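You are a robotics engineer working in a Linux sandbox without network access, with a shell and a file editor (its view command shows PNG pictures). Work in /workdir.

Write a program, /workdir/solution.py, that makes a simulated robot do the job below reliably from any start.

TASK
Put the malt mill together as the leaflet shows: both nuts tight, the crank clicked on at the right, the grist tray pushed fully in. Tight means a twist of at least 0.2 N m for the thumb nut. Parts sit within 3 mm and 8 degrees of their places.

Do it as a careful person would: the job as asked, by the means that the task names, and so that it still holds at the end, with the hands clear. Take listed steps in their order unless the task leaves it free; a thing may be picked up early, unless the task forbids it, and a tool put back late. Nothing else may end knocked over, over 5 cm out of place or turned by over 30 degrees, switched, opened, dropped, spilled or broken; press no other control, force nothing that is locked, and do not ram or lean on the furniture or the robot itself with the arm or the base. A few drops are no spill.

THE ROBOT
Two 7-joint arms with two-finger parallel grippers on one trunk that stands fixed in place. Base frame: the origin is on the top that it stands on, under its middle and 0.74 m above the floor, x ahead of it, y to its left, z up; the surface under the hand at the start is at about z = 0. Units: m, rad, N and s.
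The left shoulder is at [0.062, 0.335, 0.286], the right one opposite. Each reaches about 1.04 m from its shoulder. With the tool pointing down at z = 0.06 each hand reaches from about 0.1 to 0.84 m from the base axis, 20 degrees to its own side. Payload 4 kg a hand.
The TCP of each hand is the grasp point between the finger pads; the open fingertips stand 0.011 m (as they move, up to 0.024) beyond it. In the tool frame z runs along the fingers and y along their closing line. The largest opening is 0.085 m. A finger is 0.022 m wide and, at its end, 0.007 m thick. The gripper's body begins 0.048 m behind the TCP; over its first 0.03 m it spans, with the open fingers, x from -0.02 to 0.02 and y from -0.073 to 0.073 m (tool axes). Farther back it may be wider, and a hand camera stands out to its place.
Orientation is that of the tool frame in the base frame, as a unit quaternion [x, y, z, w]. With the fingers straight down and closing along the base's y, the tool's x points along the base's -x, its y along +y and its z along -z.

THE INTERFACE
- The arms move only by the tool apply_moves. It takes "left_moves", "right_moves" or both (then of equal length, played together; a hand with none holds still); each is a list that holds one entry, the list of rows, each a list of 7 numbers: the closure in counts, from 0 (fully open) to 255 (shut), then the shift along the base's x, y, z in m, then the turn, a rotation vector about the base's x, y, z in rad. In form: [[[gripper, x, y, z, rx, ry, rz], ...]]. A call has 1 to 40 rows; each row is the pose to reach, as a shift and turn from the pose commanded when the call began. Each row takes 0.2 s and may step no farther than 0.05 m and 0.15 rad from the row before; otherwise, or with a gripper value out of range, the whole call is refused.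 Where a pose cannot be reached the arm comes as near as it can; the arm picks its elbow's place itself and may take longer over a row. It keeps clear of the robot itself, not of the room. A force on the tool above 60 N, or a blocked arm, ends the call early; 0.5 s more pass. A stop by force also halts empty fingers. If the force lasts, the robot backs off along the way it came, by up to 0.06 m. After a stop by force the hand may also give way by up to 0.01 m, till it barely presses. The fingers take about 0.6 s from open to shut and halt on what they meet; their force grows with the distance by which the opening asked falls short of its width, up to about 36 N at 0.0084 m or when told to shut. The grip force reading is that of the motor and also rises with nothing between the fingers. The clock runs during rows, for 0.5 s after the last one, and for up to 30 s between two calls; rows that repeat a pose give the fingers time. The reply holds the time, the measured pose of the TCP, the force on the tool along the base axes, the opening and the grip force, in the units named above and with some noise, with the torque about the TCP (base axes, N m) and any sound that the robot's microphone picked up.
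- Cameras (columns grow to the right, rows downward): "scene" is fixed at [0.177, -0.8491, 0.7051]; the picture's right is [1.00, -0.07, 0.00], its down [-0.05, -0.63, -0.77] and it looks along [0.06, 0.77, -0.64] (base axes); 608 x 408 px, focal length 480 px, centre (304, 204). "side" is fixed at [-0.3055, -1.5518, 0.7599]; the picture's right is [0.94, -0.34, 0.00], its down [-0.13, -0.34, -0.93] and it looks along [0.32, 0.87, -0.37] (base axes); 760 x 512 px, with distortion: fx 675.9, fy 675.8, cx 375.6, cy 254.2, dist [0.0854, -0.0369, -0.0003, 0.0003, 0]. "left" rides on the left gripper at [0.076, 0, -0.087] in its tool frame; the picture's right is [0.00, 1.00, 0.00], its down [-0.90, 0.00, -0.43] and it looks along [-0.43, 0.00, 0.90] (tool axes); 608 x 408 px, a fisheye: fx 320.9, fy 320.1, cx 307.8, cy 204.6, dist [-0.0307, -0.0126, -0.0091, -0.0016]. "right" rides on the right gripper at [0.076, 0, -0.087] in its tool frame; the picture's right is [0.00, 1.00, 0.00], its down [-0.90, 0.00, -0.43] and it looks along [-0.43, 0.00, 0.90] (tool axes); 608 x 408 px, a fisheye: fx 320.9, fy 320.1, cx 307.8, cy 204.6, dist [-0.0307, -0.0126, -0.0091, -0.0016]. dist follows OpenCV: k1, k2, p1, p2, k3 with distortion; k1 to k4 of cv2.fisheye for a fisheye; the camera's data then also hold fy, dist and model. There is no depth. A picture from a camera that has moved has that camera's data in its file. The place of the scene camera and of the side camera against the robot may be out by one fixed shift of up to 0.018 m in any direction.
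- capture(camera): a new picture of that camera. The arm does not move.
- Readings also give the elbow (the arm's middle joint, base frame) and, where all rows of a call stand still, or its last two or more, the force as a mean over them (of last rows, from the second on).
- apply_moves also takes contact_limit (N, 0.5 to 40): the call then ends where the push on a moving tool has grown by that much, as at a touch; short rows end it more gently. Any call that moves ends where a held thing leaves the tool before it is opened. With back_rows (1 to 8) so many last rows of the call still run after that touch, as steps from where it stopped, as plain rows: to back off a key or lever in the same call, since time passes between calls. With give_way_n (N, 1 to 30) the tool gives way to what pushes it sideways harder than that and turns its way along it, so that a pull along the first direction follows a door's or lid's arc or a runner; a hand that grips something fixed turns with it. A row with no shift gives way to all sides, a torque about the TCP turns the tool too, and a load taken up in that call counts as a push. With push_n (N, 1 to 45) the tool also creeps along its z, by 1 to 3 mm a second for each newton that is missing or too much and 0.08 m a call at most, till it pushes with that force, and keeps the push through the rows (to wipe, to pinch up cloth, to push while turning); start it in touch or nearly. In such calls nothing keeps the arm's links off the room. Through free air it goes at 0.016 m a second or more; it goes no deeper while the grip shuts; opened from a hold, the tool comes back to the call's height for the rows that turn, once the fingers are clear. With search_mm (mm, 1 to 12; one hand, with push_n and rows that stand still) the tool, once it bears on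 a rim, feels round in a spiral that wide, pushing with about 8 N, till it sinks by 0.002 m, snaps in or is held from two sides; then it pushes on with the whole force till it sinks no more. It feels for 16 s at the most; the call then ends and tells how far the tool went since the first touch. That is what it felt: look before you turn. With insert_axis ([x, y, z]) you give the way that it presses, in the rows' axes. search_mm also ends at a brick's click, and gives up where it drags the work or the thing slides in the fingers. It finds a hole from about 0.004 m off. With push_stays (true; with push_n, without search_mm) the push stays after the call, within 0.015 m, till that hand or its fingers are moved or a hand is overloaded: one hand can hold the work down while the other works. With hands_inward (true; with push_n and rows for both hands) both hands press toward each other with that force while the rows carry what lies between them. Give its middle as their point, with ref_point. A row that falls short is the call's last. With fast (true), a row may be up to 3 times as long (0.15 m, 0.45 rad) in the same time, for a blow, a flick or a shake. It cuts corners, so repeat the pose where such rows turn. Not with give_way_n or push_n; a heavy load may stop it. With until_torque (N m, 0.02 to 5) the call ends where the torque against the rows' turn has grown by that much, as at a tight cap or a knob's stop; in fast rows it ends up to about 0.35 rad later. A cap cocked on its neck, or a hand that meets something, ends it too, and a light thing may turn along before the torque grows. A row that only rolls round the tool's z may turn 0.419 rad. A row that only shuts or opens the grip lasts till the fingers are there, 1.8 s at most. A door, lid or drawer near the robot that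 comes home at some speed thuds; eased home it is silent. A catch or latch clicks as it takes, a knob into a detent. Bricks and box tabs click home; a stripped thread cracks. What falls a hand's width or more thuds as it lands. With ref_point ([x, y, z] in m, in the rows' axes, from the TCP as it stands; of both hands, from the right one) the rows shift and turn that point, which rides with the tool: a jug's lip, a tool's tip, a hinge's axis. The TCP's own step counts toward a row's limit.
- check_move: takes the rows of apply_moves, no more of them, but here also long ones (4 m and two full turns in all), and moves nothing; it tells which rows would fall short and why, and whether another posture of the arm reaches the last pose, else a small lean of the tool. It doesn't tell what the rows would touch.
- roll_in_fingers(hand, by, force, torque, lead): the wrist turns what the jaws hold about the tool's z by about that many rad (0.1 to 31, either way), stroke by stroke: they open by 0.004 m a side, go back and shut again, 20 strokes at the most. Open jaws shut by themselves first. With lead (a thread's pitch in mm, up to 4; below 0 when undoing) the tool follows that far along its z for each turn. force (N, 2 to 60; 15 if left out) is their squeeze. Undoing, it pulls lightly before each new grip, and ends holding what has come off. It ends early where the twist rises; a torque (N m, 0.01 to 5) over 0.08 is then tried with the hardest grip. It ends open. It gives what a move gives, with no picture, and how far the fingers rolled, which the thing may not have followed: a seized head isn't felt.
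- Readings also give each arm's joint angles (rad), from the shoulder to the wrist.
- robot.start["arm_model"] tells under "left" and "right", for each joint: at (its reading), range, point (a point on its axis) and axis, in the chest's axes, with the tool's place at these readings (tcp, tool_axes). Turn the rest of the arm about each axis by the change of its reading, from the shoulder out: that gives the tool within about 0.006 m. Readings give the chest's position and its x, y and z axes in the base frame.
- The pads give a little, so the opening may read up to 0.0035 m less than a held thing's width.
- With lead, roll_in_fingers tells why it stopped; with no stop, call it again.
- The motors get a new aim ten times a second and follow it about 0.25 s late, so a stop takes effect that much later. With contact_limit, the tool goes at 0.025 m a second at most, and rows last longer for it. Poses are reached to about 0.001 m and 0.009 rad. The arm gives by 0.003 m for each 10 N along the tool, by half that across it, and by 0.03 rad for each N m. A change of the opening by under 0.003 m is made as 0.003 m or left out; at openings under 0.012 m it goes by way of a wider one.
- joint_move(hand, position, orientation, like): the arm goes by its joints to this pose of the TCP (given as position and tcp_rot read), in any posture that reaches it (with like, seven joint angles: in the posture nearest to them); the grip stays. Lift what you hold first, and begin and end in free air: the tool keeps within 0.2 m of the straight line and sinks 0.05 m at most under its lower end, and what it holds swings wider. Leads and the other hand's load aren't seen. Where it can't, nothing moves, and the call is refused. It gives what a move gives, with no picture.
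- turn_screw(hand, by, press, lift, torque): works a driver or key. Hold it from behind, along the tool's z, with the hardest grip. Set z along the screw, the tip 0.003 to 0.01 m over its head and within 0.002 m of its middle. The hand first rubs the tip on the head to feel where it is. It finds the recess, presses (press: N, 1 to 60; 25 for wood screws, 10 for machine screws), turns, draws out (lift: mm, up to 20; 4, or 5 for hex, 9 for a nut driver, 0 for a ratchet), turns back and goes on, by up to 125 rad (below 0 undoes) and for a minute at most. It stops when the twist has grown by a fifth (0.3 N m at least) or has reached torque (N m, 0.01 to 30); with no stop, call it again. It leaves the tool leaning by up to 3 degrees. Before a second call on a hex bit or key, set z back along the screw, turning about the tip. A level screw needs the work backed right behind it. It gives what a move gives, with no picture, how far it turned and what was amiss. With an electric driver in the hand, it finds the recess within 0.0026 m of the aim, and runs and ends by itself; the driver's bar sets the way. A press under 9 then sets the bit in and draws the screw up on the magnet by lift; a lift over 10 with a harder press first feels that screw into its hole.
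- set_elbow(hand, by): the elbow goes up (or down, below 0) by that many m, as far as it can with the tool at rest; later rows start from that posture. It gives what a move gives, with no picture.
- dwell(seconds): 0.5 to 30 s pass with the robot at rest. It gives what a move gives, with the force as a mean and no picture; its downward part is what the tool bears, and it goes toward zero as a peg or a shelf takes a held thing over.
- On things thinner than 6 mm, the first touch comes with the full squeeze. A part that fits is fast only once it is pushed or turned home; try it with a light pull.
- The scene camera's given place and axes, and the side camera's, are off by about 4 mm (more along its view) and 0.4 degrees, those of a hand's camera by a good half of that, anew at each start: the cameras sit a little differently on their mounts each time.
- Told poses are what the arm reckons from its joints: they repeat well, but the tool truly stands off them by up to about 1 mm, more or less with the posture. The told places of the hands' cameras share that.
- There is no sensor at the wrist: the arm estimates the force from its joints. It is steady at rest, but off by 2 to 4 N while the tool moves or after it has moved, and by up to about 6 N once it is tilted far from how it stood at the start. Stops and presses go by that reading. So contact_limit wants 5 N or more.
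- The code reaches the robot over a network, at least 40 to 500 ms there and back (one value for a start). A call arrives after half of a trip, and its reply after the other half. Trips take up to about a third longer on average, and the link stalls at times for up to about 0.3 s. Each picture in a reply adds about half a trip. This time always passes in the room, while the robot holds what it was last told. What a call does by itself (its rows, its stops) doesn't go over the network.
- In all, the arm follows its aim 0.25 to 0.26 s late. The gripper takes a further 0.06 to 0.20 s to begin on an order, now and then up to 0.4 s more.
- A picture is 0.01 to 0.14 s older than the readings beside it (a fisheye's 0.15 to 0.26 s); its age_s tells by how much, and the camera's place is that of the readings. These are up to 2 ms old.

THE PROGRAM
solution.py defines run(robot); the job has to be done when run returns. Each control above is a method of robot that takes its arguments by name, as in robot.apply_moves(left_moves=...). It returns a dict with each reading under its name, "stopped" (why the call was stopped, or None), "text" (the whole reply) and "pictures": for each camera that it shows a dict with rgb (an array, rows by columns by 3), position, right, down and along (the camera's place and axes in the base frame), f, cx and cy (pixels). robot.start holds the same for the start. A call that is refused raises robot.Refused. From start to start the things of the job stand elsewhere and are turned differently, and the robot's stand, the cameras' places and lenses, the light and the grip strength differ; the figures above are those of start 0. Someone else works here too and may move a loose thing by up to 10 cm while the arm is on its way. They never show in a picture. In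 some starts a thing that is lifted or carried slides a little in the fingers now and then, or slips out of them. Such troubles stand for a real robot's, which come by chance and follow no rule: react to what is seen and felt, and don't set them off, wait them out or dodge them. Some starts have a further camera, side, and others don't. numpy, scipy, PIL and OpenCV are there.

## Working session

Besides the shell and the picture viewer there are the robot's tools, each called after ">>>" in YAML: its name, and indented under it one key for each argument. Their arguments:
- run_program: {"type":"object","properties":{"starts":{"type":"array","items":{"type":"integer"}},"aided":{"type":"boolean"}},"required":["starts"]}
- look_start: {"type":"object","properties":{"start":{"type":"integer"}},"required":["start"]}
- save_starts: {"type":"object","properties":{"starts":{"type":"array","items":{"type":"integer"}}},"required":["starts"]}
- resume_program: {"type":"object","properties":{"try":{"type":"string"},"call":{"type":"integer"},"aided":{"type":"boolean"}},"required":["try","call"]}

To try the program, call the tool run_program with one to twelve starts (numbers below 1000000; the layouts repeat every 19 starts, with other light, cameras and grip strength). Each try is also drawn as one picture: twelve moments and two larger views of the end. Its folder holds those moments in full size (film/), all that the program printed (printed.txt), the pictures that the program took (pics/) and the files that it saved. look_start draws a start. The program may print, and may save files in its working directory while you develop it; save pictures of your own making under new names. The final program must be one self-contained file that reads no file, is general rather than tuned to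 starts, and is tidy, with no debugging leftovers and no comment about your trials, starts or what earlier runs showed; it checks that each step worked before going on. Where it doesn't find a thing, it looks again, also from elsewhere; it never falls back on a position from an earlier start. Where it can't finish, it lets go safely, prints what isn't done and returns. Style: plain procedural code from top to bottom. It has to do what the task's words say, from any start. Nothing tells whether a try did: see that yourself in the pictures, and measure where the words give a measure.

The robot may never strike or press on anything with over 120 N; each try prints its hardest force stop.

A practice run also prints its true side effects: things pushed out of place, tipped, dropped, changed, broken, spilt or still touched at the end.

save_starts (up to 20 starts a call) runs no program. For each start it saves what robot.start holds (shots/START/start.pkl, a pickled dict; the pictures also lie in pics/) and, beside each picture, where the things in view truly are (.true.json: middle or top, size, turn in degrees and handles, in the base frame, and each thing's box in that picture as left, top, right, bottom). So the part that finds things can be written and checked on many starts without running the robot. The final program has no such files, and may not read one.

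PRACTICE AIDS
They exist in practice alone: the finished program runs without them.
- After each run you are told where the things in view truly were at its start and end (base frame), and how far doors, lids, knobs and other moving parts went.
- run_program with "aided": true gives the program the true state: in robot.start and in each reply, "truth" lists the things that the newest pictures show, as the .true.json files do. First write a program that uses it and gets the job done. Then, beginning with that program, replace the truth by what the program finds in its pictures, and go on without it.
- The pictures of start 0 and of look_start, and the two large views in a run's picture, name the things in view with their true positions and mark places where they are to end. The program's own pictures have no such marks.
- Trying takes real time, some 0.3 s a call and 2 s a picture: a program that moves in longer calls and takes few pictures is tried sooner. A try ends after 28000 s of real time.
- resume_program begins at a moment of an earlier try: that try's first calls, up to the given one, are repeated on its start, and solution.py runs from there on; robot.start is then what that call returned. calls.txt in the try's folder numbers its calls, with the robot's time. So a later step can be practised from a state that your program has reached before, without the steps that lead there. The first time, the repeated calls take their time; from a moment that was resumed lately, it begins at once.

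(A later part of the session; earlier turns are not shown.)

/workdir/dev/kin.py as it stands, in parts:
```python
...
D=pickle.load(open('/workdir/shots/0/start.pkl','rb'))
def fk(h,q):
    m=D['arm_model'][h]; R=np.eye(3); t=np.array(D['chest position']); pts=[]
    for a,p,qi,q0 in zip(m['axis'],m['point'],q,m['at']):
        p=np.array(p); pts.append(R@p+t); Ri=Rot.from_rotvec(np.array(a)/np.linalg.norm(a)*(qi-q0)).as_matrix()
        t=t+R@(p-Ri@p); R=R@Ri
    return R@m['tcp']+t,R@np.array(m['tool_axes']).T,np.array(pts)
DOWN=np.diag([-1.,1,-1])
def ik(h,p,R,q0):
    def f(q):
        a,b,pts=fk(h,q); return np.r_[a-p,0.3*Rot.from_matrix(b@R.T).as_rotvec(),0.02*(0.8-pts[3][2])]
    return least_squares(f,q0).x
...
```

```bash
cd /workdir; cat dev/pfit.py; cat dev/kin.py; cat solution.py
```

```text
from vis import *
def pfit(shots,objs,par,free,sig,reaches=(6,4,3,2,2),verbose=True,occ=None):
    """objs: list of (builder(par)->(solids,rings), posefn(par,shot)->world pose, shot indices). par: dict; camera corrections in par[hand+'0'..'5']"""
    def cam(par,h,p): return campose(p)@pose([par.get(f'{h}{k}',0)*MM for k in range(3)],[par.get(f'{h}{k}',0)*MM for k in range(3,6)])
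    def camk(par,k):
        _,h,p=shots[k][:3]
        return pose([par.get(f's{k}_{j}',0)*MM for j in range(3)])@cam(par,h,p)
    def pic(par,k):
        p=shots[k][2]
        return {**p,'f':p['f']*(1+par.get('df',0)*MM),'fy':p['fy']*(1+par.get('df',0)*MM)} if 'df' in par else p
    par=dict(par); x0=np.array([par.setdefault(k,0.) for k in free]); sg=np.array([sig.get(k,sig['*']) for k in free])
    for reach in reaches:
        obs=[]
        for build,pf,idx in objs:
            m=make(*build(par)); o=[]
            for k in idx:
                p=shots[k][2]; Tc=camk(par,k); C=inv(Tc)@pf(par,shots[k])
                oc=[(OPEN,inv(campose(p)@inv(CAM))@Tc)] if occ is None else occ(build,k,Tc)
                i=visible(p,m,C,oc)
                if len(i)==0: continue
                e,n,w=edges(p,m,C,i,reach); o.append((k,i,e,n,w))
            obs.append((m,o))
        def res(x):
            q={**par,**dict(zip(free,x))}; out=[]
            for (build,pf,idx),(m,o) in zip(objs,obs):
                s,r=build(q); V=np.vstack(list(s)+list(r)); P=V[m['a']]*(1-m['f'][:,None])+V[m['b']]*m['f'][:,None]
                for k,i,e,n,w in o:
                    out.append(((project(pic(q,k),app(inv(camk(q,k))@pf(q,shots[k]),P[i]))-e)*n).sum(1))
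            return np.concatenate(out)
        W=np.concatenate([w for m,o in obs for k,i,e,n,w in o])
        x=np.array([par[k] for k in free]); r=res(x)
        J=np.stack([(res(x+1e-3*np.eye(len(x))[j])-r)/1e-3 for j in range(len(x))],1)
        dx=np.zeros(len(x))
        for it in range(8):
            rr=r+J@dx; w=W/(1+(rr/(0.2*reach))**2)
            A=J.T@(J*w[:,None])+np.diag(1/sg**2)
            dx=-np.linalg.solve(A,J.T@(w*r)+(x-x0)/sg**2)
        par.update(zip(free,x+dx)); rr=r+J@dx
        if verbose: print('reach',reach,'n',len(r),'med',np.median(abs(rr[W>0])).round(3),'inl',np.mean((abs(rr)<0.7)&(W>0)).round(2))
    sd=np.sqrt(np.diag(np.linalg.inv(A)))
    if verbose: print(', '.join(f'{k}={par[k]:.2f}({s:.2f})' for k,s in zip(free,sd)))
    def show(k,scale=2,gamma=1.):
        p=shots[k][2]; Tc=camk(par,k)
        return draw(p,[(make(*b(par)),inv(Tc)@pf(par,shots[k]),[(OPEN,inv(campose(p)@inv(CAM))@Tc)] if occ is None else occ(b,k,Tc)) for b,pf,idx in objs if k in idx],scale,gamma)
    return par,show
def at(n): return lambda q,s: flat(q[n+'x']*MM,q[n+'y']*MM,np.radians(q[n+'a']),q.get(n+'z',0)*MM)
def frame(q):
    S=[box(q['bx0'],q['bx1'],-q['by'],q['by'],0,q['bz'])]; R=[]
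    for s in (1,-1):
        yi,yo,ys=s*q['yi'],s*q['yo'],s*q['ys']; n,sl=q['notch'],q['slot']; sx=q['sx']; top=q['top']
        S+=[box(q['x0'],q['x1'],yi,yo,q['bz'],q['sz']),box(q['x0'],sx-sl,yi,yo,q['sz'],q['nz']),box(q['x0'],-n,yi,yo,q['nz'],top),box(n,sx-sl,yi,yo,q['nz'],top),
            box(sx-sl,sx+sl,ys,yo,q['sz'],top),box(sx+sl,q['x1'],yi,yo,q['sz'],top),
            rod('z',q['stx'],s*q['py'],(top,q['str']),(q['stz']-1.2,q['str']),(q['stz'],q['str']-1.0)),
            rod('z',q['dx'],s*q['py'],(top,q['dr']),(q['dz']-4,q['dr']),(q['dz'],q['dr']-1.4))]
        R+=[circle('z',x,s*q['ry'],q['bz']+0.5,q['rr'],12) for x in (q['rx0'],q['rx1'])]
    S+=[box(q['wx0'],q['wx1'],-q['yi'],q['yi'],q['bz'],q['wz'])]
    return S,R
FR=dict(bx0=-43,bx1=53,by=63,bz=4,yi=31,yo=49,ys=36.5,notch=6.5,slot=3.5,sx=22,top=97,x0=-35,x1=52,sz=68,nz=85,stx=-22,py=40,stz=126,dx=22,dz=121,dr=3,ry=57,rx0=-37,rx1=48,rr=3,wx0=48,wx1=53,wz=57); FR['str']=3
def rect(hx,hy,z): return box(-hx,hx,-hy,hy,z,z)[::2]
def walls(lo,hi,t):
    (ax,ay,az),(bx,by,bz)=lo,hi; S=[]
    for s in (1,-1):
        S.append(np.array([(s*(x-d),k*y,z) for x,y,z in (lo,hi) for d in (0,t) for k in (1,-1)],float)*MM)
        S.append(np.array([(k*x,s*(y-d),z) for x,y,z in (lo,hi) for d in (0,t) for k in (1,-1)],float)*MM)
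    return S
def hopper(q):  # long side along y
    t=q['h_t']; S=walls((q['h_x'],q['h_y'],q['h_c']),(q['h_x'],q['h_y'],q['h_z']),t)+walls((q['h_tx'],q['h_ty'],q['h_f']),(q['h_x'],q['h_y'],q['h_c']),t)
    for s in (1,-1):
        S+=[box(-q['h_fx'],q['h_fx'],s*(q['h_ty']-t),s*q['h_fy'],0,q['h_f']),box(s*(q['h_tx']-t),s*q['h_fx'],-(q['h_ty']-t),q['h_ty']-t,0,q['h_f']),
            box(-q['h_lx'],q['h_lx'],s*q['h_ly'],s*(q['h_y']-t),q['h_lz']-2,q['h_lz'])]
    return S,[circle('z',0,s*q['h_hy'],q['h_f'],q['h_hr'],12) for s in (1,-1)]
HO=dict(h_t=2,h_x=45,h_y=62,h_c=64,h_z=84,h_tx=16,h_ty=28,h_f=4,h_fx=18,h_fy=49,h_lx=30,h_ly=54,h_lz=68,h_hy=40,h_hr=3.5)
def guard(q):
    S=[box(s*q['g_xi'],s*q['g_x'],-q['g_y'],q['g_y'],0,q['g_z']) for s in (1,-1)]
    S+=[box(-q['g_xi'],q['g_xi'],-q['g_c'],q['g_c'],0,q['g_z']),rod('z',0,0,(q['g_z'],q['g_r']),(q['g_h']-1,q['g_r']),(q['g_h'],q['g_r']-1))]
    for s in (1,-1):
        for a,b in ((q['g_1'],q['g_2']),(q['g_3'],q['g_4']),(q['g_5'],q['g_y'])): S.append(box(-q['g_xi'],q['g_xi'],s*a,s*b,0,q['g_z']))
    return S,[]
GU=dict(g_x=41,g_y=58,g_z=3,g_xi=35,g_c=11,g_r=8,g_h=28,g_1=21,g_2=26,g_3=36,g_4=41,g_5=52)
def cap(q): return [box(-q['c_x'],q['c_x'],-q['c_y'],q['c_y'],0,q['c_z'])],[circle('z',s*q['c_h'],0,q['c_z'],q['c_r'],12) for s in (1,-1)]
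CA=dict(c_x=31,c_y=9,c_z=12,c_h=21,c_r=3.6)
def nut(q): return [rod('z',0,0,(0,q['n_r']),(q['n_z'],q['n_r']))],[circle('z',0,0,q['n_z'],q['n_h'],12)]
NU=dict(n_r=12.3,n_z=14,n_h=3.2)
def plate(q): return [box(-q['p_t'],q['p_t'],-q['p_y'],q['p_y'],4,q['p_s']),box(-q['p_t'],q['p_t'],-q['p_w'],q['p_w'],q['p_s'],q['p_z']),box(-q['p_hx'],q['p_hx'],-q['p_hy'],q['p_hy'],0,q['p_hz'])],[]
PL=dict(p_t=2.8,p_y=35.5,p_s=32,p_w=20,p_z=60,p_hx=12,p_hy=42,p_hz=16)
def roller(q):
    z=q['r_z']
    return [rod('y',0,z,(-q['r_l'],q['r_r']-2),(-q['r_l']+2,q['r_r']),(q['r_l']-2,q['r_r']),(q['r_l'],q['r_r']-2)),rod('y',0,z,(q['r_b'],q['r_s']),(q['r_a'],q['r_s'])),rod('y',0,z,(q['r_c'],q['r_e']-1.5),(q['r_c']+2,q['r_e']),(q['r_b'],q['r_e'])),
        box(-q['r_hx'],q['r_hx'],-q['r_hy'],q['r_hy'],0,q['r_hz'])],[]
RO=dict(r_z=23,r_l=30,r_r=17,r_s=6,r_a=49,r_b=-56,r_c=-77,r_e=5,r_hx=25,r_hy=37,r_hz=5)
def crank(q):  # origin: socket mouth, under the axis; socket opens to +y
    return [rod('y',0,11,(0,q['k_r']),(-q['k_l'],q['k_r'])),box(0,q['k_e'],-q['k_a'],-q['k_b'],11-q['k_w'],11+q['k_w']),
        rod('y',q['k_x'],11,(-q['k_b'],q['k_g']-2.5),(-q['k_b']-5,q['k_g']),(-q['k_t']+5,q['k_g']),(-q['k_t'],q['k_g']-3))],[circle('y',0,11,0,q['k_h'],12)]
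KR=dict(k_r=11,k_l=22,k_e=68,k_a=15,k_b=22.5,k_w=8,k_x=60,k_g=11,k_t=63,k_h=5.5)
def tray(q):  # fin toward -x
    S=walls((q['t_x'],q['t_y'],0),(q['t_x'],q['t_y'],q['t_z']),q['t_t'])+[box(-q['t_x'],q['t_x'],-q['t_y'],q['t_y'],0,2.5),box(-q['t_f'],-q['t_x'],-q['t_w'],q['t_w'],q['t_a'],q['t_b'])]
    return S,[]
TR=dict(t_x=46,t_y=29.5,t_z=40,t_t=2.5,t_f=69,t_w=3.5,t_a=14,t_b=34)
import numpy as np,pickle
from scipy.spatial.transform import Rotation as Rot
from scipy.optimize import least_squares
np.set_printoptions(precision=3,suppress=True,linewidth=200)
D=pickle.load(open('/workdir/shots/0/start.pkl','rb'))
def fk(h,q):
    m=D['arm_model'][h]; R=np.eye(3); t=np.array(D['chest position']); pts=[]
    for a,p,qi,q0 in zip(m['axis'],m['point'],q,m['at']):
        p=np.array(p); pts.append(R@p+t); Ri=Rot.from_rotvec(np.array(a)/np.linalg.norm(a)*(qi-q0)).as_matrix()
        t=t+R@(p-Ri@p); R=R@Ri
    return R@m['tcp']+t,R@np.array(m['tool_axes']).T,np.array(pts)
DOWN=np.diag([-1.,1,-1])
def ik(h,p,R,q0):
    def f(q):
        a,b,pts=fk(h,q); return np.r_[a-p,0.3*Rot.from_matrix(b@R.T).as_rotvec(),0.02*(0.8-pts[3][2])]
    return least_squares(f,q0).x
if __name__=='__main__':
    for h,s in(('left',1),('right',-1)):
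        q=np.array(D[h+'_joint angles'])
        for p in ([0.4,0,0.15],[0.4,0.33,0.36],[0.3,0.6,0.38],[0.1,0.65,0.38],[0.2,-0.3,0.02],[0.1,0,0.02]):
            for yaw in (0,):
                x=ik(h,np.array(p)*[1,s,1],Rot.from_rotvec([0,0,yaw]).as_matrix()@DOWN,q); print(h,p,yaw,x,fk(h,x)[2][3])
exec(open('/workdir/dev/base.py').read())
def run(robot):
    init(robot)
    move('left',[0.36,0.02,0.22],DOWN)
    h='right'
    R=Rz(1.57)@Ry(-0.95)@DOWN
    move(h,[0.36,-0.28,0.34],Rz(1.57)@DOWN)
    r=robot.check_move(right_moves=[[[0,0,0,-0.1,0,0,0],[0,0,0,-0.1,1.2,0,0],[0,0.6,0,-0.1,1.2,0,0]]]); print(r['text']); print(r.keys())
    r=robot.check_move(right_moves=[[[0,0,0,-0.1,0,0,0],[0,0,0,-0.1,0,0,3],[0,0,0,-0.1,0,0,6]]]); print(r['text'])
    r=robot.check_move(right_moves=[[[0,0,0,-0.1,0,0,0],[0,0,0,-0.1,0,0,-3],[0,0,0,-0.1,0,0,-6]]]); print(r['text'])
    r=robot.check_move(right_moves=[[[0,0,0,-0.1,0,0,0],[0,0,0.3,0,0,0,0]]]); print(r['text'])
    r=robot.check_move(right_moves=[[[0,0,0,-0.1,0,0,0]]]); print(r['text']); print({k:v for k,v in r.items() if k not in ('text','truth')})
    move(h,[0.36,-0.15,0.33],R,hold=2); show(h)
    shot(h,'side')
    move('left',None,Rz(-1.57)@DOWN,hold=2); show('left')
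    for g in (0,60,120,150,180,210,235,255):
        move('left',g=g,hold=4); show('left',g)
        shot(h,f'g{g}'); shot('left',f'g{g}')
    move('left',None,Rz(-0.7)@DOWN,g=180,hold=2); shot(h,'diag')
    r=robot.capture(camera='scene');
    dump('shots.pkl')
```

```bash
cd /workdir; python3 -c "
import pickle
p=pickle.load(open('dev/par_all.pkl','rb'))
print({k:round(float(v),2) for k,v in p.items() if not k.startswith('s') or k in ('slot','sx','sz','stx','stz','str')})
"; cat shots/0/*.true.json | head -60; ls shots/0 shots/0/*; cat runs/004_start10/printed.txt | head -30
```

```text
{'bx0': -47.82, 'bx1': 57.41, 'by': 65.42, 'bz': 3.98, 'yi': 31.07, 'yo': 48.67, 'ys': 35.96, 'notch': 6.33, 'slot': 3.35, 'sx': 20.87, 'top': 98.09, 'x0': -37.91, 'x1': 51.58, 'sz': 67.65, 'nz': 85.52, 'stx': -20.9, 'py': 39.85, 'stz': 127.46, 'dx': 20.91, 'dz': 122.18, 'dr': 2.94, 'ry': 57.78, 'rx0': -38.08, 'rx1': 47.73, 'rr': 3.08, 'wx0': 46.15, 'wx1': 51.72, 'wz': 59.03, 'str': 2.79, 'Fx': 346.3, 'Fy': -80.39, 'Fa': -0.08, 'left0': -0.39, 'left1': 0.21, 'left2': -1.53, 'left3': -2.22, 'left4': -1.66, 'left5': 3.01, 'h_t': 2.14, 'h_x': 44.96, 'h_y': 61.8, 'h_c': 61.98, 'h_z': 83.76, 'h_tx': 15.06, 'h_ty': 30.04, 'h_f': 4.76, 'h_fx': 17.8, 'h_fy': 48.42, 'h_lx': 29.8, 'h_ly': 53.13, 'h_lz': 63.89, 'h_hy': 39.15, 'h_hr': 3.13, 'g_x': 41.35, 'g_y': 58.66, 'g_z': 1.69, 'g_xi': 34.61, 'g_c': 12.39, 'g_r': 7.84, 'g_h': 27.43, 'g_1': 21.68, 'g_2': 27.5, 'g_3': 36.75, 'g_4': 42.66, 'g_5': 51.85, 'c_x': 30.69, 'c_y': 8.86, 'c_z': 11.76, 'c_h': 20.96, 'c_r': 3.37, 'n_r': 12.54, 'n_z': 13.9, 'n_h': 3.36, 'p_t': 2.68, 'p_y': 35.67, 'p_s': 33.5, 'p_w': 19.95, 'p_z': 59.4, 'p_hx': 13.97, 'p_hy': 43.76, 'p_hz': 15.59, 'r_z': 22.44, 'r_l': 29.97, 'r_r': 17.0, 'r_s': 5.95, 'r_a': 51.02, 'r_b': -55.59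, 'r_c': -73.16, 'r_e': 4.87, 'r_hx': 26.29, 'r_hy': 39.85, 'r_hz': 4.64, 'k_r': 10.79, 'k_l': 21.61, 'k_e': 67.42, 'k_a': 13.38, 'k_b': 20.53, 'k_w': 8.5, 'k_x': 60.03, 'k_g': 10.64, 'k_t': 62.35, 'k_h': 4.78, 't_x': 44.21, 't_y': 28.75, 't_z': 39.9, 't_t': -0.0, 't_f': 69.47, 't_w': 3.83, 't_a': 10.85, 't_b': 34.6, 'Hx': 361.51, 'Hy': 166.36, 'Ha': -15.75, 'Gx': 186.4, 'Gy': 89.81, 'Ga': -3.06, 'Cx': 283.11, 'Cy': -30.96, 'Ca': 72.77, 'Nx': 401.74, 'Ny': 22.8, 'Na': -0.61, 'Mx': 206.45, 'My': -78.65, 'Ma': 1.34, 'Px': 214.49, 'Py': -209.47, 'Pa': -0.1, 'Rx': 394.71, 'Ry': -329.35, 'Ra': 0.0, 'Kx': 282.04, 'Ky': -270.44, 'Ka': -39.16, 'Tx': 522.98, 'Ty': -390.4, 'Ta': -97.72, 'right0': 0.08, 'right1': -0.9, 'right2': 2.81, 'right3': -4.08, 'right4': -2.24, 'right5': 1.66}
shots/0/start.pkl

shots/0:
pics
start.pkl

shots/0/pics:
000_left.json
000_left.png
000_left.true.json
000_right.json
000_right.png
000_right.true.json
000_scene.json
000_scene.png
000_scene.true.json
000_side.json
000_side.png
000_side.true.json
right hand would fall short: row 2, 3 (row 2: joint 3, 6, 7 at its end (1 is at the shoulder); short by 0.001 m and 0.105 rad; no clear posture reaches the last pose from here)
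dict_keys(['stopped', 'text', 'right hand would fall short', 'pictures'])
right hand would fall short: row 2, 3 (row 2: joint 6, 7 at its end (1 is at the shoulder); short by 0.001 m and 2.81 rad; another posture of the arm reaches the last pose)
every row is in reach
right hand would fall short: row 2 (row 2: the arm would meet the other arm; short by 0.099 m and 0.0 rad; no clear posture reaches the last pose from here)
every row is in reach
{'stopped': None, 'every row is in reach': '', 'pictures': {}}
 right t 8.2 p [0.3599, -0.15, 0.3303] rv [ 0.738 -0.738  1.446] F [-1.7, -1.9, -1.4] T [0.32, -0.18, -0.15] w 0.0852 g 0.1 stop None
 left t 12.1 p [0.36, 0.0203, 0.2204] rv [-0.004 -0.002 -1.568] F [0.5, -0.5, 0.1] T [0.17, 0.03, -0.03] w 0.0852 g 0.0 stop None
0 left t 13.9 p [0.36, 0.0202, 0.2205] rv [-0.004 -0.002 -1.568] F [0.6, -0.6, 0.0] T [0.18, 0.04, -0.02] w 0.0852 g 0.0 stop None
60 left t 16.7 p [0.36, 0.0202, 0.2205] rv [-0.004 -0.002 -1.568] F [0.7, -0.5, 0.1] T [0.14, 0.08, -0.02] w 0.0653 g 0.1 stop None
120 left t 19.3 p [0.36, 0.0203, 0.2204] rv [-0.002  0.    -1.568] F [0.6, -0.8, 0.3] T [0.2, 0.04, -0.02] w 0.0452 g 0.0 stop None
150 left t 22.0 p [0.36, 0.0203, 0.2204] rv [-0.002  0.    -1.568] F [0.6, -0.3, 0.2] T [0.13, 0.05, -0.03] w 0.0352 g 0.1 stop None
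180 left t 24.6 p [0.36, 0.0203, 0.2203] rv [-0.002  0.    -1.568] F [0.5, -0.5, 0.3] T [0.17, 0.02, -0.02] w 0.0252 g 0.0 stop None
210 left t 27.2 p [0.36, 0.0203, 0.2203] rv [-0.002  0.    -1.568] F [0.6, -0.6, 0.1] T [0.17, 0.05, -0.02] w 0.0151 g 0.0 stop None
235 left t 29.8 p [0.36, 0.0204, 0.2203] rv [-0.002  0.    -1.568] F [0.4, -0.6, 0.2] T [0.17, 0.03, -0.02] w 0.0068 g 0.0 stop None
255 left t 32.6 p [0.3599, 0.0204, 0.2202] rv [-0.002  0.    -1.568] F [0.5, -0.7, 0.2] T [0.18, 0.02, -0.02] w 0.0 g 28.0 stop Nonecat: 'shots/0/*.true.json': No such file or directory
```

View /workdir/start0/pics/000_scene.png

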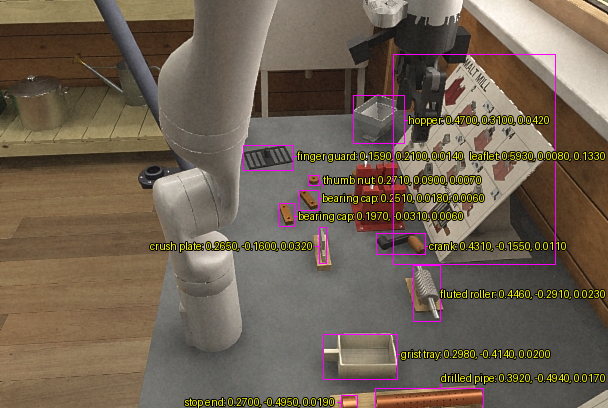

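```bash
cd /workdir; head -c 1200 shots/0/pics/000_scene.true.json; echo; cat > dev/lay.py <<'E'
import json,glob,numpy as np,pickle
def layout(k):
    out={}
    for f in glob.glob(f'/workdir/shots/{k}/pics/*.true.json'):
        d=json.load(open(f))
        L=d if isinstance(d,list) else d.get('things',d)
        for t in L:
            p=t.get('middle') or t.get('top')
            out[(t['name'],tuple(p))]=t
    return out
if __name__=='__main__':
    for k in range(19):
        L=layout(k)
        print(k,' '.join(f"{n.split()[-1]}({p[0]*1000:.0f},{p[1]*1000:.0f},{t.get('turn',0):.0f})" for (n,p),t in sorted(L.items()) if n.split()[-1] in('hopper','guard','nut','cap','plate','crank','roller','tray','leaflet')))
E
python3 dev/lay.py
```

```text
{"time_s": 0.0, "things": [{"name": "fluted roller", "centre": [0.446, -0.291, 0.023], "size": [0.034, 0.034, 0.126], "yaw": 180.0, "tilt": 90, "foot_top_z": [0.005, 0.041], "box": [413, 265, 440, 321]}, {"name": "crush plate", "centre": [0.265, -0.16, 0.032], "size": [0.071, 0.006, 0.056], "yaw": -90.0, "tilt": 0, "foot_top_z": [0.004, 0.06], "box": [319, 227, 326, 263]}, {"name": "bearing cap", "centre": [0.197, -0.031, 0.006], "size": [0.018, 0.062, 0.012], "yaw": -168.0, "tilt": 0, "foot_top_z": [0.0, 0.012], "box": [279, 203, 294, 226]}, {"name": "bearing cap", "centre": [0.251, 0.018, 0.006], "size": [0.018, 0.062, 0.012], "yaw": 22.0, "tilt": 0, "foot_top_z": [0.0, 0.012], "box": [299, 190, 318, 210]}, {"name": "hopper", "centre": [0.47, 0.31, 0.042], "size": [0.124, 0.09, 0.084], "yaw": 47.0, "tilt": 0, "foot_top_z": [0.0, 0.084], "box": [353, 95, 404, 143]}, {"name": "finger guard", "centre": [0.159, 0.21, 0.014], "size": [0.116, 0.082, 0.028], "yaw": -167.0, "tilt": 0, "foot_top_z": [0.0, 0.028], "box": [243, 145, 293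, 170]}, {"name": "grist tray", "centre": [0.298, -0.414, 0.02], "size": [0.059, 0.115, 0.04], "yaw": -94.0, "tilt": 0, "foot_top_z": [0.0, 0.04], "box": [32Traceback (most recent call last):
  File "/workdir/dev/lay.py", line 13, in <module>
    L=layout(k)
  File "/workdir/dev/lay.py", line 9, in layout
    out[(t['name'],tuple(p))]=t
                   ~~~~~^^^
TypeError: 'NoneType' object is not iterable
```

```bash
cd /workdir; sed -i "s/p=t.get('middle') or t.get('top')/p=t['centre']/; s/t.get('turn',0)/t.get('yaw',0)/" dev/lay.py; python3 dev/lay.py
```

```text
0 cap(197,-31,-168) cap(251,18,22) crank(431,-155,18) plate(265,-160,-90) guard(159,210,-167) roller(446,-291,180) tray(298,-414,-94) hopper(470,310,47) leaflet(593,8,-89) nut(271,90,48) nut(381,106,142)
1 cap(196,-30,91) cap(374,226,-82) crank(243,-161,9) plate(265,-60,-90) guard(83,179,36) roller(446,-191,180) tray(375,-202,5) hopper(356,406,-50) leaflet(602,117,-96) nut(266,50,137) nut(311,236,88)
2 cap(201,318,-90) cap(246,-13,35) crank(360,-166,-15) plate(265,-110,-90) guard(401,287,-4) roller(446,-241,180) tray(275,-331,-65) hopper(558,267,-107) leaflet(626,-49,-93) nut(310,153,130) nut(455,136,-57)
3 cap(238,262,134) cap(370,183,-63) crank(183,-58,-34) plate(265,-60,-90) guard(343,421,-50) roller(446,-191,180) tray(359,-278,9) hopper(154,153,96) leaflet(601,15,-91) nut(395,260,33) nut(454,288,103)
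4 cap(360,-38,75) cap(558,366,-8) crank(340,-164,-22) plate(265,-60,-90) guard(186,432,-76) roller(446,-191,180) tray(119,-121,-175) hopper(309,163,-170) leaflet(628,-9,-88) nut(157,159,-87) nut(215,259,-90)
5 cap(252,63,-64) cap(309,143,145) crank(396,-46,8) plate(265,-60,-90) guard(189,316,-46) roller(446,-191,180) tray(251,-206,106) hopper(423,394,118) leaflet(614,128,-90) nut(303,245,168) nut(454,174,70)
6 cap(147,88,159) cap(391,-129,-101) crank(241,-231,1) plate(265,-110,-90) guard(408,375,-79) roller(446,-241,180) tray(359,-335,-15) hopper(410,218,-73) leaflet(626,-30,-93) nut(302,70,68) nut(311,152,-134)
7 cap(161,303,-96) cap(271,142,-167) crank(313,-105,36) plate(215,-110,-90) guard(159,27,-111) roller(396,-241,180) tray(174,-340,-175) hopper(491,362,-39) leaflet(578,16,-89) nut(339,145,-142) nut(415,131,142)
8 cap(131,16,71) cap(263,-110,95) crank(245,-218,-21) plate(165,-110,-90) guard(315,213,175) roller(346,-241,180) tray(281,-366,-92) hopper(285,320,-179) leaflet(514,1,-91) nut(160,78,-142) nut(191,164,42)
9 cap(235,-83,97) cap(270,27,140) crank(339,-220,-12) plate(265,-160,-90) guard(302,311,-65) roller(446,-291,180) tray(179,-356,148) hopper(535,266,122) leaflet(608,-89,-86) nut(271,140,53) nut(364,93,84)
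10 cap(234,322,-8) cap(284,-31,163) crank(286,-314,-39) plate(215,-210,-90) guard(187,90,-93) roller(396,-341,180) tray(525,-379,172) hopper(362,167,-106) leaflet(563,-45,-95) nut(207,-79,-155) nut(403,23,149)
11 cap(266,-73,22) cap(269,329,95) crank(355,-144,20) plate(265,-160,-90) guard(298,159,-79) roller(446,-291,180) tray(328,-327,90) hopper(544,323,-121) leaflet(613,-55,-91) nut(144,-12,174) nut(145,135,-45)
12 cap(84,175,-137) cap(241,38,-96) crank(224,-226,-16) plate(215,-110,-90) guard(284,382,-176) roller(396,-241,180) tray(301,-335,85) hopper(443,320,137) leaflet(557,-45,-89) nut(263,225,105) nut(394,167,-13)
13 cap(143,-15,-150) cap(293,76,155) crank(233,-274,31) plate(265,-160,-90) guard(165,217,165) roller(446,-291,180) tray(321,-404,-175) hopper(433,320,111) leaflet(622,36,-88) nut(325,166,-10) nut(430,98,105)
14 cap(275,93,23) cap(443,-67,-149) crank(324,-162,17) plate(265,-60,-90) guard(118,158,-162) roller(446,-191,180) tray(247,-301,147) hopper(544,430,8) leaflet(626,52,-92) nut(321,282,83) nut(347,209,-58)
15 cap(288,92,1) cap(346,184,110) crank(360,-111,4) plate(265,-60,-90) guard(313,342,20) roller(446,-191,180) tray(267,-223,-132) hopper(489,426,31) leaflet(587,105,-94) nut(123,141,27) nut(173,253,86)
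16 cap(231,-85,4) cap(484,178,84) crank(297,-273,5) plate(265,-160,-90) guard(203,104,-7) roller(446,-291,180) tray(203,-382,-85) hopper(339,288,-4) leaflet(591,-118,-87) nut(277,22,-57) nut(302,-37,0)
17 cap(258,40,-18) cap(412,-168,-8) crank(182,-230,34) plate(265,-160,-90) guard(178,164,160) roller(446,-291,180) tray(273,-396,127) hopper(515,263,129) leaflet(612,-43,-90) nut(224,-25,-38) nut(357,74,9)
18 cap(170,-116,-74) cap(353,-210,-14) crank(250,-320,9) plate(215,-210,-90) guard(296,112,102) roller(396,-341,180) tray(339,-451,-88) hopper(474,253,120) leaflet(571,-103,-91) nut(201,61,-169) nut(229,-35,-178)
```

```bash
cd /workdir; cat > dev/k2.py <<'E'
from kin import *
for h in('left','right'):
    m=D['arm_model'][h]; print(h,np.array(m['range']).round(2).tolist())
for h,s in(('left',1),('right',-1)):
    q=np.array([0.8,0.55,0.04,1.65,-0.03,0.94,2.40])
    print(h,fk(h,q)[0],fk(h,q)[1].round(2).tolist())
    for p in ([0.4,0,0.15],[0.4,0.33,0.15],[0.3,0.6,0.38],[0.15,0.1,0.02],[0.3,-0.15,0.02]):
        for yaw in (0,-1):
            x=ik(h,np.array(p)*[1,s,1],Rot.from_rotvec([0,0,yaw]).as_matrix()@DOWN,q); print(h,p,yaw,x,fk(h,x)[2][3])
E
python3 dev/k2.py; grep -o "joints allow[^}]*" runs/004_start10/*.txt | head -3; head -20 runs/004_start10/calls.txt
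```

```text
left [[-3.05, 3.05], [-2.2, 2.2], [-3.05, 3.05], [0.03, 2.53], [-3.05, 3.05], [-2.04, 2.04], [-3.05, 3.05]]
right [[-3.05, 3.05], [-2.2, 2.2], [-3.05, 3.05], [0.03, 2.53], [-3.05, 3.05], [-2.04, 2.04], [-3.05, 3.05]]
left [ 0.398 -0.003  0.15 ] [[-1.0, 0.01, -0.0], [0.01, 1.0, -0.0], [0.0, -0.0, -1.0]]
left [0.4, 0, 0.15] 0 [ 0.795  0.549  0.041  1.652 -0.027  0.941  2.397] [0.218 0.177 0.645]
left [0.4, 0, 0.15] -1 [ 0.795  0.549  0.041  1.652 -0.027  0.941  3.397] [0.218 0.177 0.645]
left [0.4, 0.33, 0.15] 0 [ 0.044  0.298  0.059  2.087 -0.025  0.757  3.172] [0.184 0.33  0.688]
left [0.4, 0.33, 0.15] -1 [ 0.044  0.298  0.059  2.087 -0.025  0.757  4.172] [0.184 0.33  0.688]
left [0.3, 0.6, 0.38] 0 [-0.723  0.109  0.143  1.509 -0.016  1.524  4.008] [0.091 0.365 0.704]
left [0.3, 0.6, 0.38] -1 [-0.722  0.109  0.144  1.509 -0.016  1.524  5.008] [0.091 0.365 0.704]
left [0.15, 0.1, 0.02] 0 [ 1.222  0.557  0.039  2.508 -0.26   0.08   2.212] [0.141 0.123 0.643]
left [0.15, 0.1, 0.02] -1 [ 1.222  0.557  0.039  2.508 -0.26   0.08   3.212] [0.141 0.123 0.643]
left [0.3, -0.15, 0.02] 0 [ 1.124  0.867  0.033  1.519 -0.037  0.757  2.065] [0.203 0.043 0.558]
left [0.3, -0.15, 0.02] -1 [ 1.124  0.867  0.033  1.518 -0.036  0.757  3.065] [0.203 0.043 0.558]
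right [0.398 0.004 0.15 ] [[-1.0, -0.01, -0.0], [-0.01, 1.0, 0.0], [0.0, 0.0, -1.0]]
right [0.4, 0, 0.15] 0 [ 0.795  0.548  0.042  1.653 -0.027  0.941  2.398] [ 0.218 -0.177  0.645]
right [0.4, 0, 0.15] -1 [ 0.795  0.548  0.042  1.653 -0.027  0.941  1.398] [ 0.218 -0.177  0.645]
right [0.4, 0.33, 0.15] 0 [ 0.044  0.298  0.06   2.087 -0.026  0.757  3.174] [ 0.184 -0.33   0.688]
right [0.4, 0.33, 0.15] -1 [ 2.996 -0.298  3.052  2.09   0.038  0.755  2.174] [ 0.184 -0.33   0.688]
right [0.3, 0.6, 0.38] 0 [-0.722  0.11   0.144  1.508 -0.016  1.525  4.008] [ 0.092 -0.365  0.704]
right [0.3, 0.6, 0.38] -1 [-0.722  0.11   0.145  1.508 -0.016  1.525  3.008] [ 0.092 -0.365  0.704]
right [0.15, 0.1, 0.02] 0 [ 1.222  0.557  0.039  2.509 -0.262  0.079  2.214] [ 0.141 -0.123  0.643]
right [0.15, 0.1, 0.02] -1 [ 1.222  0.557  0.039  2.509 -0.263  0.079  1.215] [ 0.141 -0.123  0.643]
right [0.3, -0.15, 0.02] 0 [ 1.124  0.866  0.033  1.52  -0.037  0.756  2.066] [ 0.204 -0.043  0.558]
right [0.3, -0.15, 0.02] -1 [ 1.124  0.866  0.033  1.52  -0.037  0.756  1.066] [ 0.203 -0.043  0.558]
1 1.7 s apply_moves
2 4.6 s apply_moves
3 4.8 s check_move
4 5.0 s check_move
5 5.3 s check_move
6 5.5 s check_move
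7 5.7 s check_move
8 8.2 s apply_moves
9 8.5 s capture
10 12.1 s apply_moves
11 13.9 s apply_moves
12 14.1 s capture
13 14.4 s capture
14 16.7 s apply_moves
15 17.0 s capture
16 17.3 s capture
17 19.3 s apply_moves
18 19.6 s capture
19 19.9 s capture
20 22.0 s apply_moves
```

```bash
cd /workdir; cat > dev/mot.py <<'E'
import numpy as np, cv2, pickle, os, time, json
from scipy.spatial.transform import Rotation as Rot
np.set_printoptions(precision=4, suppress=True, linewidth=200)
MM=1e-3
DOWN=np.diag([-1.,1,-1])
SIDE={'left':1,'right':-1}
S={'grip':{'left':0,'right':0},'shots':[]}
def pose(p=(0,0,0),rv=(0,0,0)):
    T=np.eye(4); T[:3,:3]=Rot.from_rotvec(rv).as_matrix(); T[:3,3]=p; return T
def flat(x,y,yaw=0.,z=0.): return pose((x,y,z),(0,0,yaw))
def inv(T): return np.linalg.inv(T)
def aim(p,yaw=0.,pitch=0.,roll=0.):
    T=pose(p,(0,0,yaw))@pose(rv=(roll,-pitch,0)); T[:3,:3]=T[:3,:3]@DOWN; return T
def shifted(T,dx=0,dy=0,dz=0): return pose((dx,dy,dz))@T
def note(r):
    S['r']={**S.get('r',{}),**r}; return r
def init(robot):
    S['robot']=robot; note(robot.start)
def tool(h):
    T=np.eye(4); T[:3,:3]=Rot.from_quat(S['r'][h+'_tcp_rot']).as_matrix(); T[:3,3]=S['r'][h+'_position']; return T
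def split(T):
    q=Rot.from_matrix(T[:3,:3]@DOWN).as_quat(); yaw=2*np.arctan2(q[2],q[3])
    return yaw,(Rot.from_quat(q)*Rot.from_rotvec([0,0,-yaw])).as_rotvec()
def bearing(h,T):
    w=T[:3,3]-0.31*T[:3,2]
    return np.arctan2(w[1]-0.335*SIDE[h],w[0]-0.062)
def wound(h,T,now=False):
    """yaw of T, wound as the wrist must be"""
    yaw=split(T)[0]; a=bearing(h,T); s=SIDE[h]
    mid=a+s*(np.pi-(S['r'][h+'_joint angles'][6] if now else 0))
    return mid+(yaw-mid+np.pi)%(2*np.pi)-np.pi
def path(h,A,B,ya,yb,step=0.04,astep=0.14,ease=True):
    la,lb=split(A)[1],split(B)[1]
    n=max(np.linalg.norm(B[:3,3]-A[:3,3])/step,(abs(yb-ya)+np.linalg.norm(lb-la))/astep)
    if ease and n>1.5:
        v=np.r_[0.35,0.7,np.ones(max(0,int(np.ceil(n-2.1)))),0.7,0.35]; f=np.cumsum(v)/v.sum()
    else:
        n=max(1,int(np.ceil(n))); f=np.arange(1,n+1)/n
    return [pose(A[:3,3]*(1-t)+B[:3,3]*t,la*(1-t)+lb*t)@aim((0,0,0),ya*(1-t)+yb*t) for t in f]
def rows_of(A,poses,g):
    return [[float(g),*map(float,T[:3,3]-A[:3,3]),*map(float,Rot.from_matrix(T[:3,:3]@A[:3,:3].T).as_rotvec())] for T in poses]
def move(h,B,g=None,step=0.04,hold=0,wind=False,ease=True,**kw):
    if g is not None: S['grip'][h]=g
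    A=tool(h); ya=wound(h,A,True)
    yb=wound(h,B) if wind else ya+(split(B)[0]-ya+np.pi)%(2*np.pi)-np.pi
    P=path(h,A,B,ya,yb,step,ease=ease); P+=[B]*hold
    n=40 if abs(yb-ya)<2.7 else int(np.ceil(len(P)/np.ceil(abs(yb-ya)/2.5)))
    for i in range(0,len(P),n):
        r=note(S['robot'].apply_moves(**{h+'_moves':[rows_of(tool(h),P[i:i+n],S['grip'][h])]},**kw))
        if r['stopped']: break
    return r
def settle(h,B,tol=0.00025):
    for i in range(3):
        r=move(h,B,hold=1)
        if np.linalg.norm(tool(h)[:3,3]-B[:3,3])<tol: break
    return r
def counts(w): return float(np.clip(255*(1-w/0.0853),0,255))
def grip(h,w,hold=1):
    S['grip'][h]=counts(w)
    return note(S['robot'].apply_moves(**{h+'_moves':[[[S['grip'][h],0,0,0,0,0,0]]*hold]}))
def tip(w): return (24.3-57+np.sqrt(57**2-(w/MM/2-6)**2))*MM
def show(h,tag='',text=False):
    r=S['r']; y,l=split(tool(h))
    print(tag,h,'t',r['t'],'p',r[h+'_position'],'yaw',round(np.degrees(wound(h,tool(h),True)),1),'lean',l[:2].round(3),'F',r[h+'_force'],'T',r[h+'_ft_torque'],'w',r[h+'_width'],'g',r[h+'_grip_force'],'q',np.round(r[h+'_joint angles'],2),'stop',r['stopped'])
def extra(r):
    skip=('t:','left_','right_','chest','left joints','right joints')
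    print('   >>',' | '.join(l for l in r['text'].split('\n') if not l.startswith(skip))[:600])
def shot(h,name=None):
    r=S['robot'].capture(camera=h); p=r['pictures'][h]
    S['shots'].append((name,h,p,{k:v for k,v in {**S['r'],**r}.items() if k not in('pictures','text')}))
    return p
def dump(name='shots.pkl'): pickle.dump(S['shots'],open(name,'wb'))
def truth(r,name): return [t for t in r.get('truth',[]) if name in t['name']]
def park(h):
    s=SIDE[h]
    return aim((0.25,0.6*s,0.38),s*np.pi/2)
E
cat > solution.py <<'E'
exec(open('/workdir/dev/mot.py').read())
def run(robot):
    init(robot)
    print(robot.start['text'][:1500])
    for h in ('right','left'):
        s=SIDE[h]
        show(h,'start')
        T=aim((0.3,0.45*s,0.38),s*np.pi/2)
        try:
            r=note(robot.joint_move(hand=h,position=T[:3,3].tolist(),orientation=Rot.from_matrix(T[:3,:3]).as_quat().tolist(),like=[-0.4,0.1,0,1.55,0,1.5,2.0])); extra(r)
        except robot.Refused as e: print('refused',e)
        show(h,'jm')
        move(h,park(h),wind=True); show(h,'park')
    F=flat(0.3463,-0.0804)
    # roller
    h='right'
    G=aim((0.3947,-0.3294,0.0225+0.012),-np.pi/2)
    move(h,shifted(G,dz=0.25),wind=True,g=counts(0.06)); show(h,'over')
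    move(h,shifted(G,dz=0.08),hold=2); shot(h,'roller_hover')
    move(h,G,step=0.02); settle(h,G); show(h,'at')
    r=grip(h,0); show(h,'gripped'); extra(r)
    move(h,shifted(G,dz=0.02),step=0.01,hold=2); shot(h,'roller_lift'); show(h,'lift')
    move(h,shifted(G,dz=0.2))
    P=F@aim((0,0,0.0915+0.012),-np.pi/2)
    move(h,shifted(P,dz=0.12),wind=True); move(h,shifted(P,dz=0.035)); settle(h,shifted(P,dz=0.035)); shot(h,'roller_pre'); show(h,'pre')
    r=move(h,shifted(P,dz=-0.004),step=0.005,ease=False,contact_limit=6); show(h,'down'); extra(r); shot(h,'roller_in')
    r=grip(h,0.046); show(h,'open'); extra(r)
    move(h,shifted(P,dz=0.08),step=0.02,hold=2); shot(h,'roller_done')
    move(h,shifted(P,dz=0.12))
    # plate
    G=aim((0.2145,-0.2095,0.046+tip(0.04)),0)
    move(h,shifted(G,dz=0.15),wind=True,g=counts(0.06)); show(h,'over')
    move(h,shifted(G,dz=0.06),hold=2); shot(h,'plate_hover')
    move(h,G,step=0.02); settle(h,G); show(h,'at')
    r=grip(h,0); show(h,'gripped'); extra(r)
    move(h,shifted(G,dz=0.03),step=0.01,hold=2); shot(h,'plate_lift'); show(h,'lift')
    move(h,shifted(G,dz=0.15))
    P=F@aim((0.021,0,0.110+tip(0.04)),0)
    move(h,shifted(P,dz=0.08),wind=True); move(h,shifted(P,dz=0.045)); settle(h,shifted(P,dz=0.045)); shot(h,'plate_pre'); show(h,'pre')
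    r=move(h,shifted(P,dz=-0.004),step=0.005,ease=False,contact_limit=6); show(h,'down'); extra(r); shot(h,'plate_in')
    r=grip(h,0.044); show(h,'open'); extra(r)
    move(h,shifted(P,dz=0.06),step=0.02,hold=2); shot(h,'plate_done')
    dump()
E
```

```text
(no output)
```

>>> run_program:
  starts: [10]
  aided: true

```text
start 10: the program ran to its end; ended at 75 s after 48 calls; force stops 0; side effects: none; picture: runs/005_start10/film.png
truly, at the start (base frame, m): fluted roller middle [0.396, -0.341, 0.023], turned 180.0 degrees; crush plate middle [0.215, -0.21, 0.032], turned -90.0 degrees; bearing cap middle [0.234, 0.322, 0.006], turned -8.0 degrees; bearing cap middle [0.284, -0.031, 0.006], turned 163.0 degrees; hopper middle [0.362, 0.167, 0.042], turned -106.0 degrees; finger guard middle [0.187, 0.09, 0.014], turned -93.0 degrees; grist tray middle [0.525, -0.379, 0.02], turned 172.0 degrees; thumb nut middle [0.403, 0.023, 0.007], turned 149.0 degrees; thumb nut middle [0.207, -0.079, 0.007], turned -155.0 degrees; crank middle [0.286, -0.314, 0.011], turned -39.0 degrees; leaflet middle [0.563, -0.045, 0.133], turned -95.0 degrees; drilled pipe middle [0.342, -0.544, 0.017], turned -90.0 degrees
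truly, at the end (base frame, m): fluted roller middle [0.347, -0.092, 0.092], turned 180.0 degrees; crush plate middle [0.215, -0.21, 0.032], turned -90.0 degrees; bearing cap middle [0.234, 0.322, 0.006], turned -8.0 degrees; bearing cap middle [0.284, -0.031, 0.006], turned 163.0 degrees; hopper middle [0.362, 0.167, 0.042], turned -106.0 degrees; finger guard middle [0.187, 0.09, 0.014], turned -93.0 degrees; grist tray middle [0.525, -0.379, 0.02], turned 172.0 degrees; thumb nut middle [0.403, 0.023, 0.007], turned 149.0 degrees; thumb nut middle [0.207, -0.079, 0.007], turned -155.0 degrees; crank middle [0.286, -0.314, 0.011], turned -39.0 degrees; leaflet middle [0.563, -0.045, 0.133], turned -95.0 degrees
.29, 0.11] w 0.0337 g 34.9 q [-0.11  0.58 -0.14  2.22  0.23  0.35  1.35] stop None
   >> 
lift right t 26.1 p [0.3951, -0.3296, 0.0546] yaw -89.9 lean [-0.     0.003] F [-0.6, 0.4, -5.7] T [-0.02, -0.26, 0.03] w 0.0337 g 34.4 q [-0.14  0.53 -0.18  2.2   0.21  0.43  1.36] stop None
pre right t 35.2 p [0.3462, -0.0802, 0.1385] yaw -89.8 lean [-0.003 -0.   ] F [0.2, -0.8, -4.8] T [0.26, -0.04, 0.2] w 0.0337 g 34.7 q [ 0.38  0.44 -0.44  1.97  0.26  0.79  0.6 ] stop None
down right t 38.1 p [0.3464, -0.08, 0.1039] yaw -89.8 lean [0.003 0.   ] F [0.4, -0.7, -2.1] T [0.08, -0.14, 0.15] w 0.0337 g 34.4 q [ 0.41  0.5  -0.41  2.01  0.31  0.69  0.55] stop stopped in row 8 (right hand): the force on the tool changed by as much as was asked; the commanded pose now lies on the row's line, as far along as the tool got
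   >> stopped in row 8 (right hand): the force on the tool changed by as much as was asked; the commanded pose now lies on the row's line, as far along as the tool got
open right t 39.8 p [0.3467, -0.0809, 0.1039] yaw -89.8 lean [0.003 0.   ] F [-0.1, -0.1, 0.6] T [0.08, -0.16, 0.13] w 0.0461 g 0.0 q [ 0.41  0.5  -0.41  2.01  0.31  0.68  0.56] stop None
   >> 
over right t 46.9 p [0.2142, -0.2093, 0.2179] yaw 0.0 lean [-0.002 -0.008] F [-0.8, 0.8, 0.6] T [-0.1, -0.38, -0.02] w 0.06 g 0.1 q [ 0.04 -0.18 -0.52  2.31 -0.1   0.99  2.64] stop None
at right t 55.6 p [0.2161, -0.2082, 0.1002] yaw 0.0 lean [-0.002  0.008] F [-1.1, -0.1, 0.4] T [-0.07, -0.36, -0.03] w 0.06 g 0.1 q [-0.35  0.72 -1.5   2.53  1.02  0.87  1.2 ] stop None
gripped right t 57.3 p [0.2162, -0.2082, 0.1002] yaw 0.0 lean [-0.002  0.006] F [-1.0, 0.0, 0.4] T [-0.08, -0.35, -0.04] w 0.0 g 24.9 q [-0.35  0.72 -1.5   2.53  1.02  0.87  1.2 ] stop None
   >> 
lift right t 58.8 p [0.2161, -0.2082, 0.1001] yaw 0.0 lean [-0.004  0.006] F [-0.9, 0.2, 0.5] T [-0.06, -0.31, -0.05] w 0.0 g 24.4 q [-0.35  0.72 -1.51  2.53  1.02  0.88  1.19] stop None
pre right t 67.4 p [0.3669, -0.08, 0.1782] yaw 0.0 lean [-0.006  0.   ] F [-0.4, -0.7, -0.1] T [0.13, -0.31, 0.15] w 0.0 g 24.6 q [-0.13  0.85 -1.43  1.84  0.88  1.3   1.59] stop None
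down right t 70.5 p [0.3681, -0.0805, 0.1292] yaw -0.1 lean [0.002 0.002] F [0.5, -0.9, 3.9] T [0.23, -0.36, 0.15] w 0.0 g 25.3 q [-0.11  0.92 -1.36  1.91  0.98  1.2   1.52] stop None
   >> 
open right t 72.2 p [0.3672, -0.0804, 0.1279] yaw 0.0 lean [0.002 0.002] F [-0.4, 0.0, 0.1] T [0.16, -0.35, 0.18] w 0.044 g 0.1 q [-0.1   0.92 -1.36  1.92  0.98  1.2   1.52] stop None
   >>
```

```bash
cd /workdir; cut -c1-420 runs/005_start10/printed.txt | head -24
```

```text
t: 0.0
left_position: [0.36, 0.1083, 0.3782]
left_tcp_rot: [0.0, 1.0, 0.0, 0.0]
left_force: [0.0, 0.0, 0.0]
left_ft_torque: [0.0, 0.0, 0.0]
left_width: 0.0852
left_grip_force: 0.1
left_joint angles: [0.286, 0.164, -0.419, 1.464, 0.066, 1.527, 2.438]
left_elbow: [0.1249, 0.3172, 0.7009]
right_position: [0.465, -0.2813, 0.3349]
right_tcp_rot: [0.0, 1.0, 0.0, 0.0]
right_force: [0.0, 0.0, 0.0]
right_ft_torque: [0.0, 0.0, 0.0]
right_width: 0.0852
right_grip_force: 0.2
right_joint angles: [-0.703, 0.581, -1.419, 1.471, 0.574, 1.571, 2.456]
right_elbow: [0.2251, -0.4839, 0.6411]
chest position: [-0.0002, 0.0001, 0.2859]
chest axes: [[1.0, -0.0004, 0.0], [0.0004, 1.0, 0.0], [0.0, 0.0, 1.0]]
start right t 0.0 p [0.465, -0.2813, 0.3349] yaw 0.0 lean [0. 0.] F [0.0, 0.0, 0.0] T [0.0, 0.0, 0.0] w 0.0852 g 0.2 q [-0.7   0.58 -1.42  1.47  0.57  1.57  2.46] stop None
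   >> 
jm right t 4.3 p [0.3, -0.4497, 0.3796] yaw -90.2 lean [-0.001  0.001] F [0.4, -0.3, -0.4] T [0.17, -0.15, 0.07] w 0.0852 g 0.1 q [-0.56 -0.11 -0.08  1.72 -0.01  1.52  2.05] stop None
park right t 6.2 p [0.25, -0.6005, 0.3801] yaw -90.0 lean [ 0.003 -0.   ] F [-0.2, -0.3, -0.3] T [0.12, -0.14, 0.06] w 0.0852 g 0.1 q [-0.76  0.04  0.22  1.59 -0.01  1.52  2.55] stop None
start left t 6.2 p [0.36, 0.1082, 0.3782] yaw 0.0 lean [0. 0.] F [-0.3, -0.2, -0.2] T [0.06, -0.07, 0.04] w 0.0852 g 0.1 q [ 0.29  0.16 -0.42  1.46  0.07  1.53  2.44] stop None
```

```bash
cd /workdir; cat runs/005_start10/calls.txt | sed -n 20,30p | tr '\n' ';'; cat >> dev/mot.py <<'E'
def home(h):
    T=park(h); move(h,shifted(tool(h),dz=max(0,0.3-tool(h)[2,3]))); move(h,T,wind=True)
    r=note(S['robot'].joint_move(hand=h,position=T[:3,3].tolist(),orientation=Rot.from_matrix(T[:3,:3]).as_quat().tolist(),like=[-0.9,0.05,0,1.6,0,1.5,2.5]))
def pick(h,G,w,name,lift=0.03,high=0.25):
    move(h,shifted(tool(h),dz=max(0,high-tool(h)[2,3])))
    move(h,shifted(G,dz=high-G[2,3]),wind=True,g=counts(w))
    move(h,shifted(G,dz=0.06),hold=2); shot(h,name+'_hover')
    move(h,G,step=0.02); settle(h,G); show(h,name+' at')
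    r=grip(h,0); show(h,'gripped')
    move(h,shifted(G,dz=lift),step=0.01,hold=2); shot(h,name+'_lift'); show(h,'lift')
    move(h,shifted(G,dz=high-G[2,3]))
def put(h,P,pre,name,over=0.004,high=0.25):
    move(h,shifted(P,dz=max(high-P[2,3],pre)),wind=True); move(h,shifted(P,dz=pre)); settle(h,shifted(P,dz=pre)); shot(h,name+'_pre'); show(h,name+' pre')
    r=move(h,shifted(P,dz=-over),step=0.005,ease=False,contact_limit=6); show(h,'down'); print('  short by',(tool(h)[:3,3]-P[:3,3])/MM); shot(h,name+'_in')
def leave(h,w,name,up=0.06):
    r=grip(h,w); move(h,shifted(tool(h),dz=up),step=0.02,hold=2); shot(h,name+'_done')
E
cat > solution.py <<'E'
exec(open('/workdir/dev/mot.py').read())
def run(robot):
    init(robot); D=np.radians
    F=flat(0.3463,-0.0804)
    home('right')
    h='left'
    pick(h,aim((0.2145,-0.2095,0.046+tip(0.04)),0),0.06,'plate')
    put(h,F@aim((0.021,0,0.110+tip(0.04)),0),0.045,'plate'); leave(h,0.044,'plate')
    z=0.002+tip(0.062)
    pick(h,aim((0.284,-0.031,z),D(163)),0.08,'cap1')
    put(h,F@aim((0,-0.04,0.098+z),D(90)),0.035,'cap1'); leave(h,0.072,'cap1')
    home(h); h='right'
    pick(h,aim((0.234,0.322,z),D(-8)),0.08,'cap2')
    put(h,F@aim((0,0.04,0.098+z),D(-90)),0.035,'cap2'); leave(h,0.072,'cap2')
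    dump()
E
```

```text
20 35.4 s capture;21 38.1 s apply_moves;22 38.3 s capture;23 39.8 s apply_moves;24 42.1 s apply_moves;25 42.3 s capture;26 43.3 s apply_moves;27 46.9 s apply_moves;28 49.0 s apply_moves;29 49.4 s capture;30 51.4 s apply_moves;
```

```bash
cd /workdir; sed -i "s/D(-8)),0.08,'cap2')/D(-8)),0.08,'cap2',high=0.2)/; s/0.035,'cap2')/0.035,'cap2',high=0.2)/" solution.py; sed -i "s/    move(h,shifted(tool(h),dz=max(0,high-tool(h)\[2,3\])))/    move(h,shifted(tool(h),dz=max(0,high-tool(h)[2,3])))\n    if high<0.25: move(h,aim((0.3,0.2*np.sign(G[1,3]),0.3),split(G)[0]),wind=True)/" dev/mot.py
```

```text
(no output)
```

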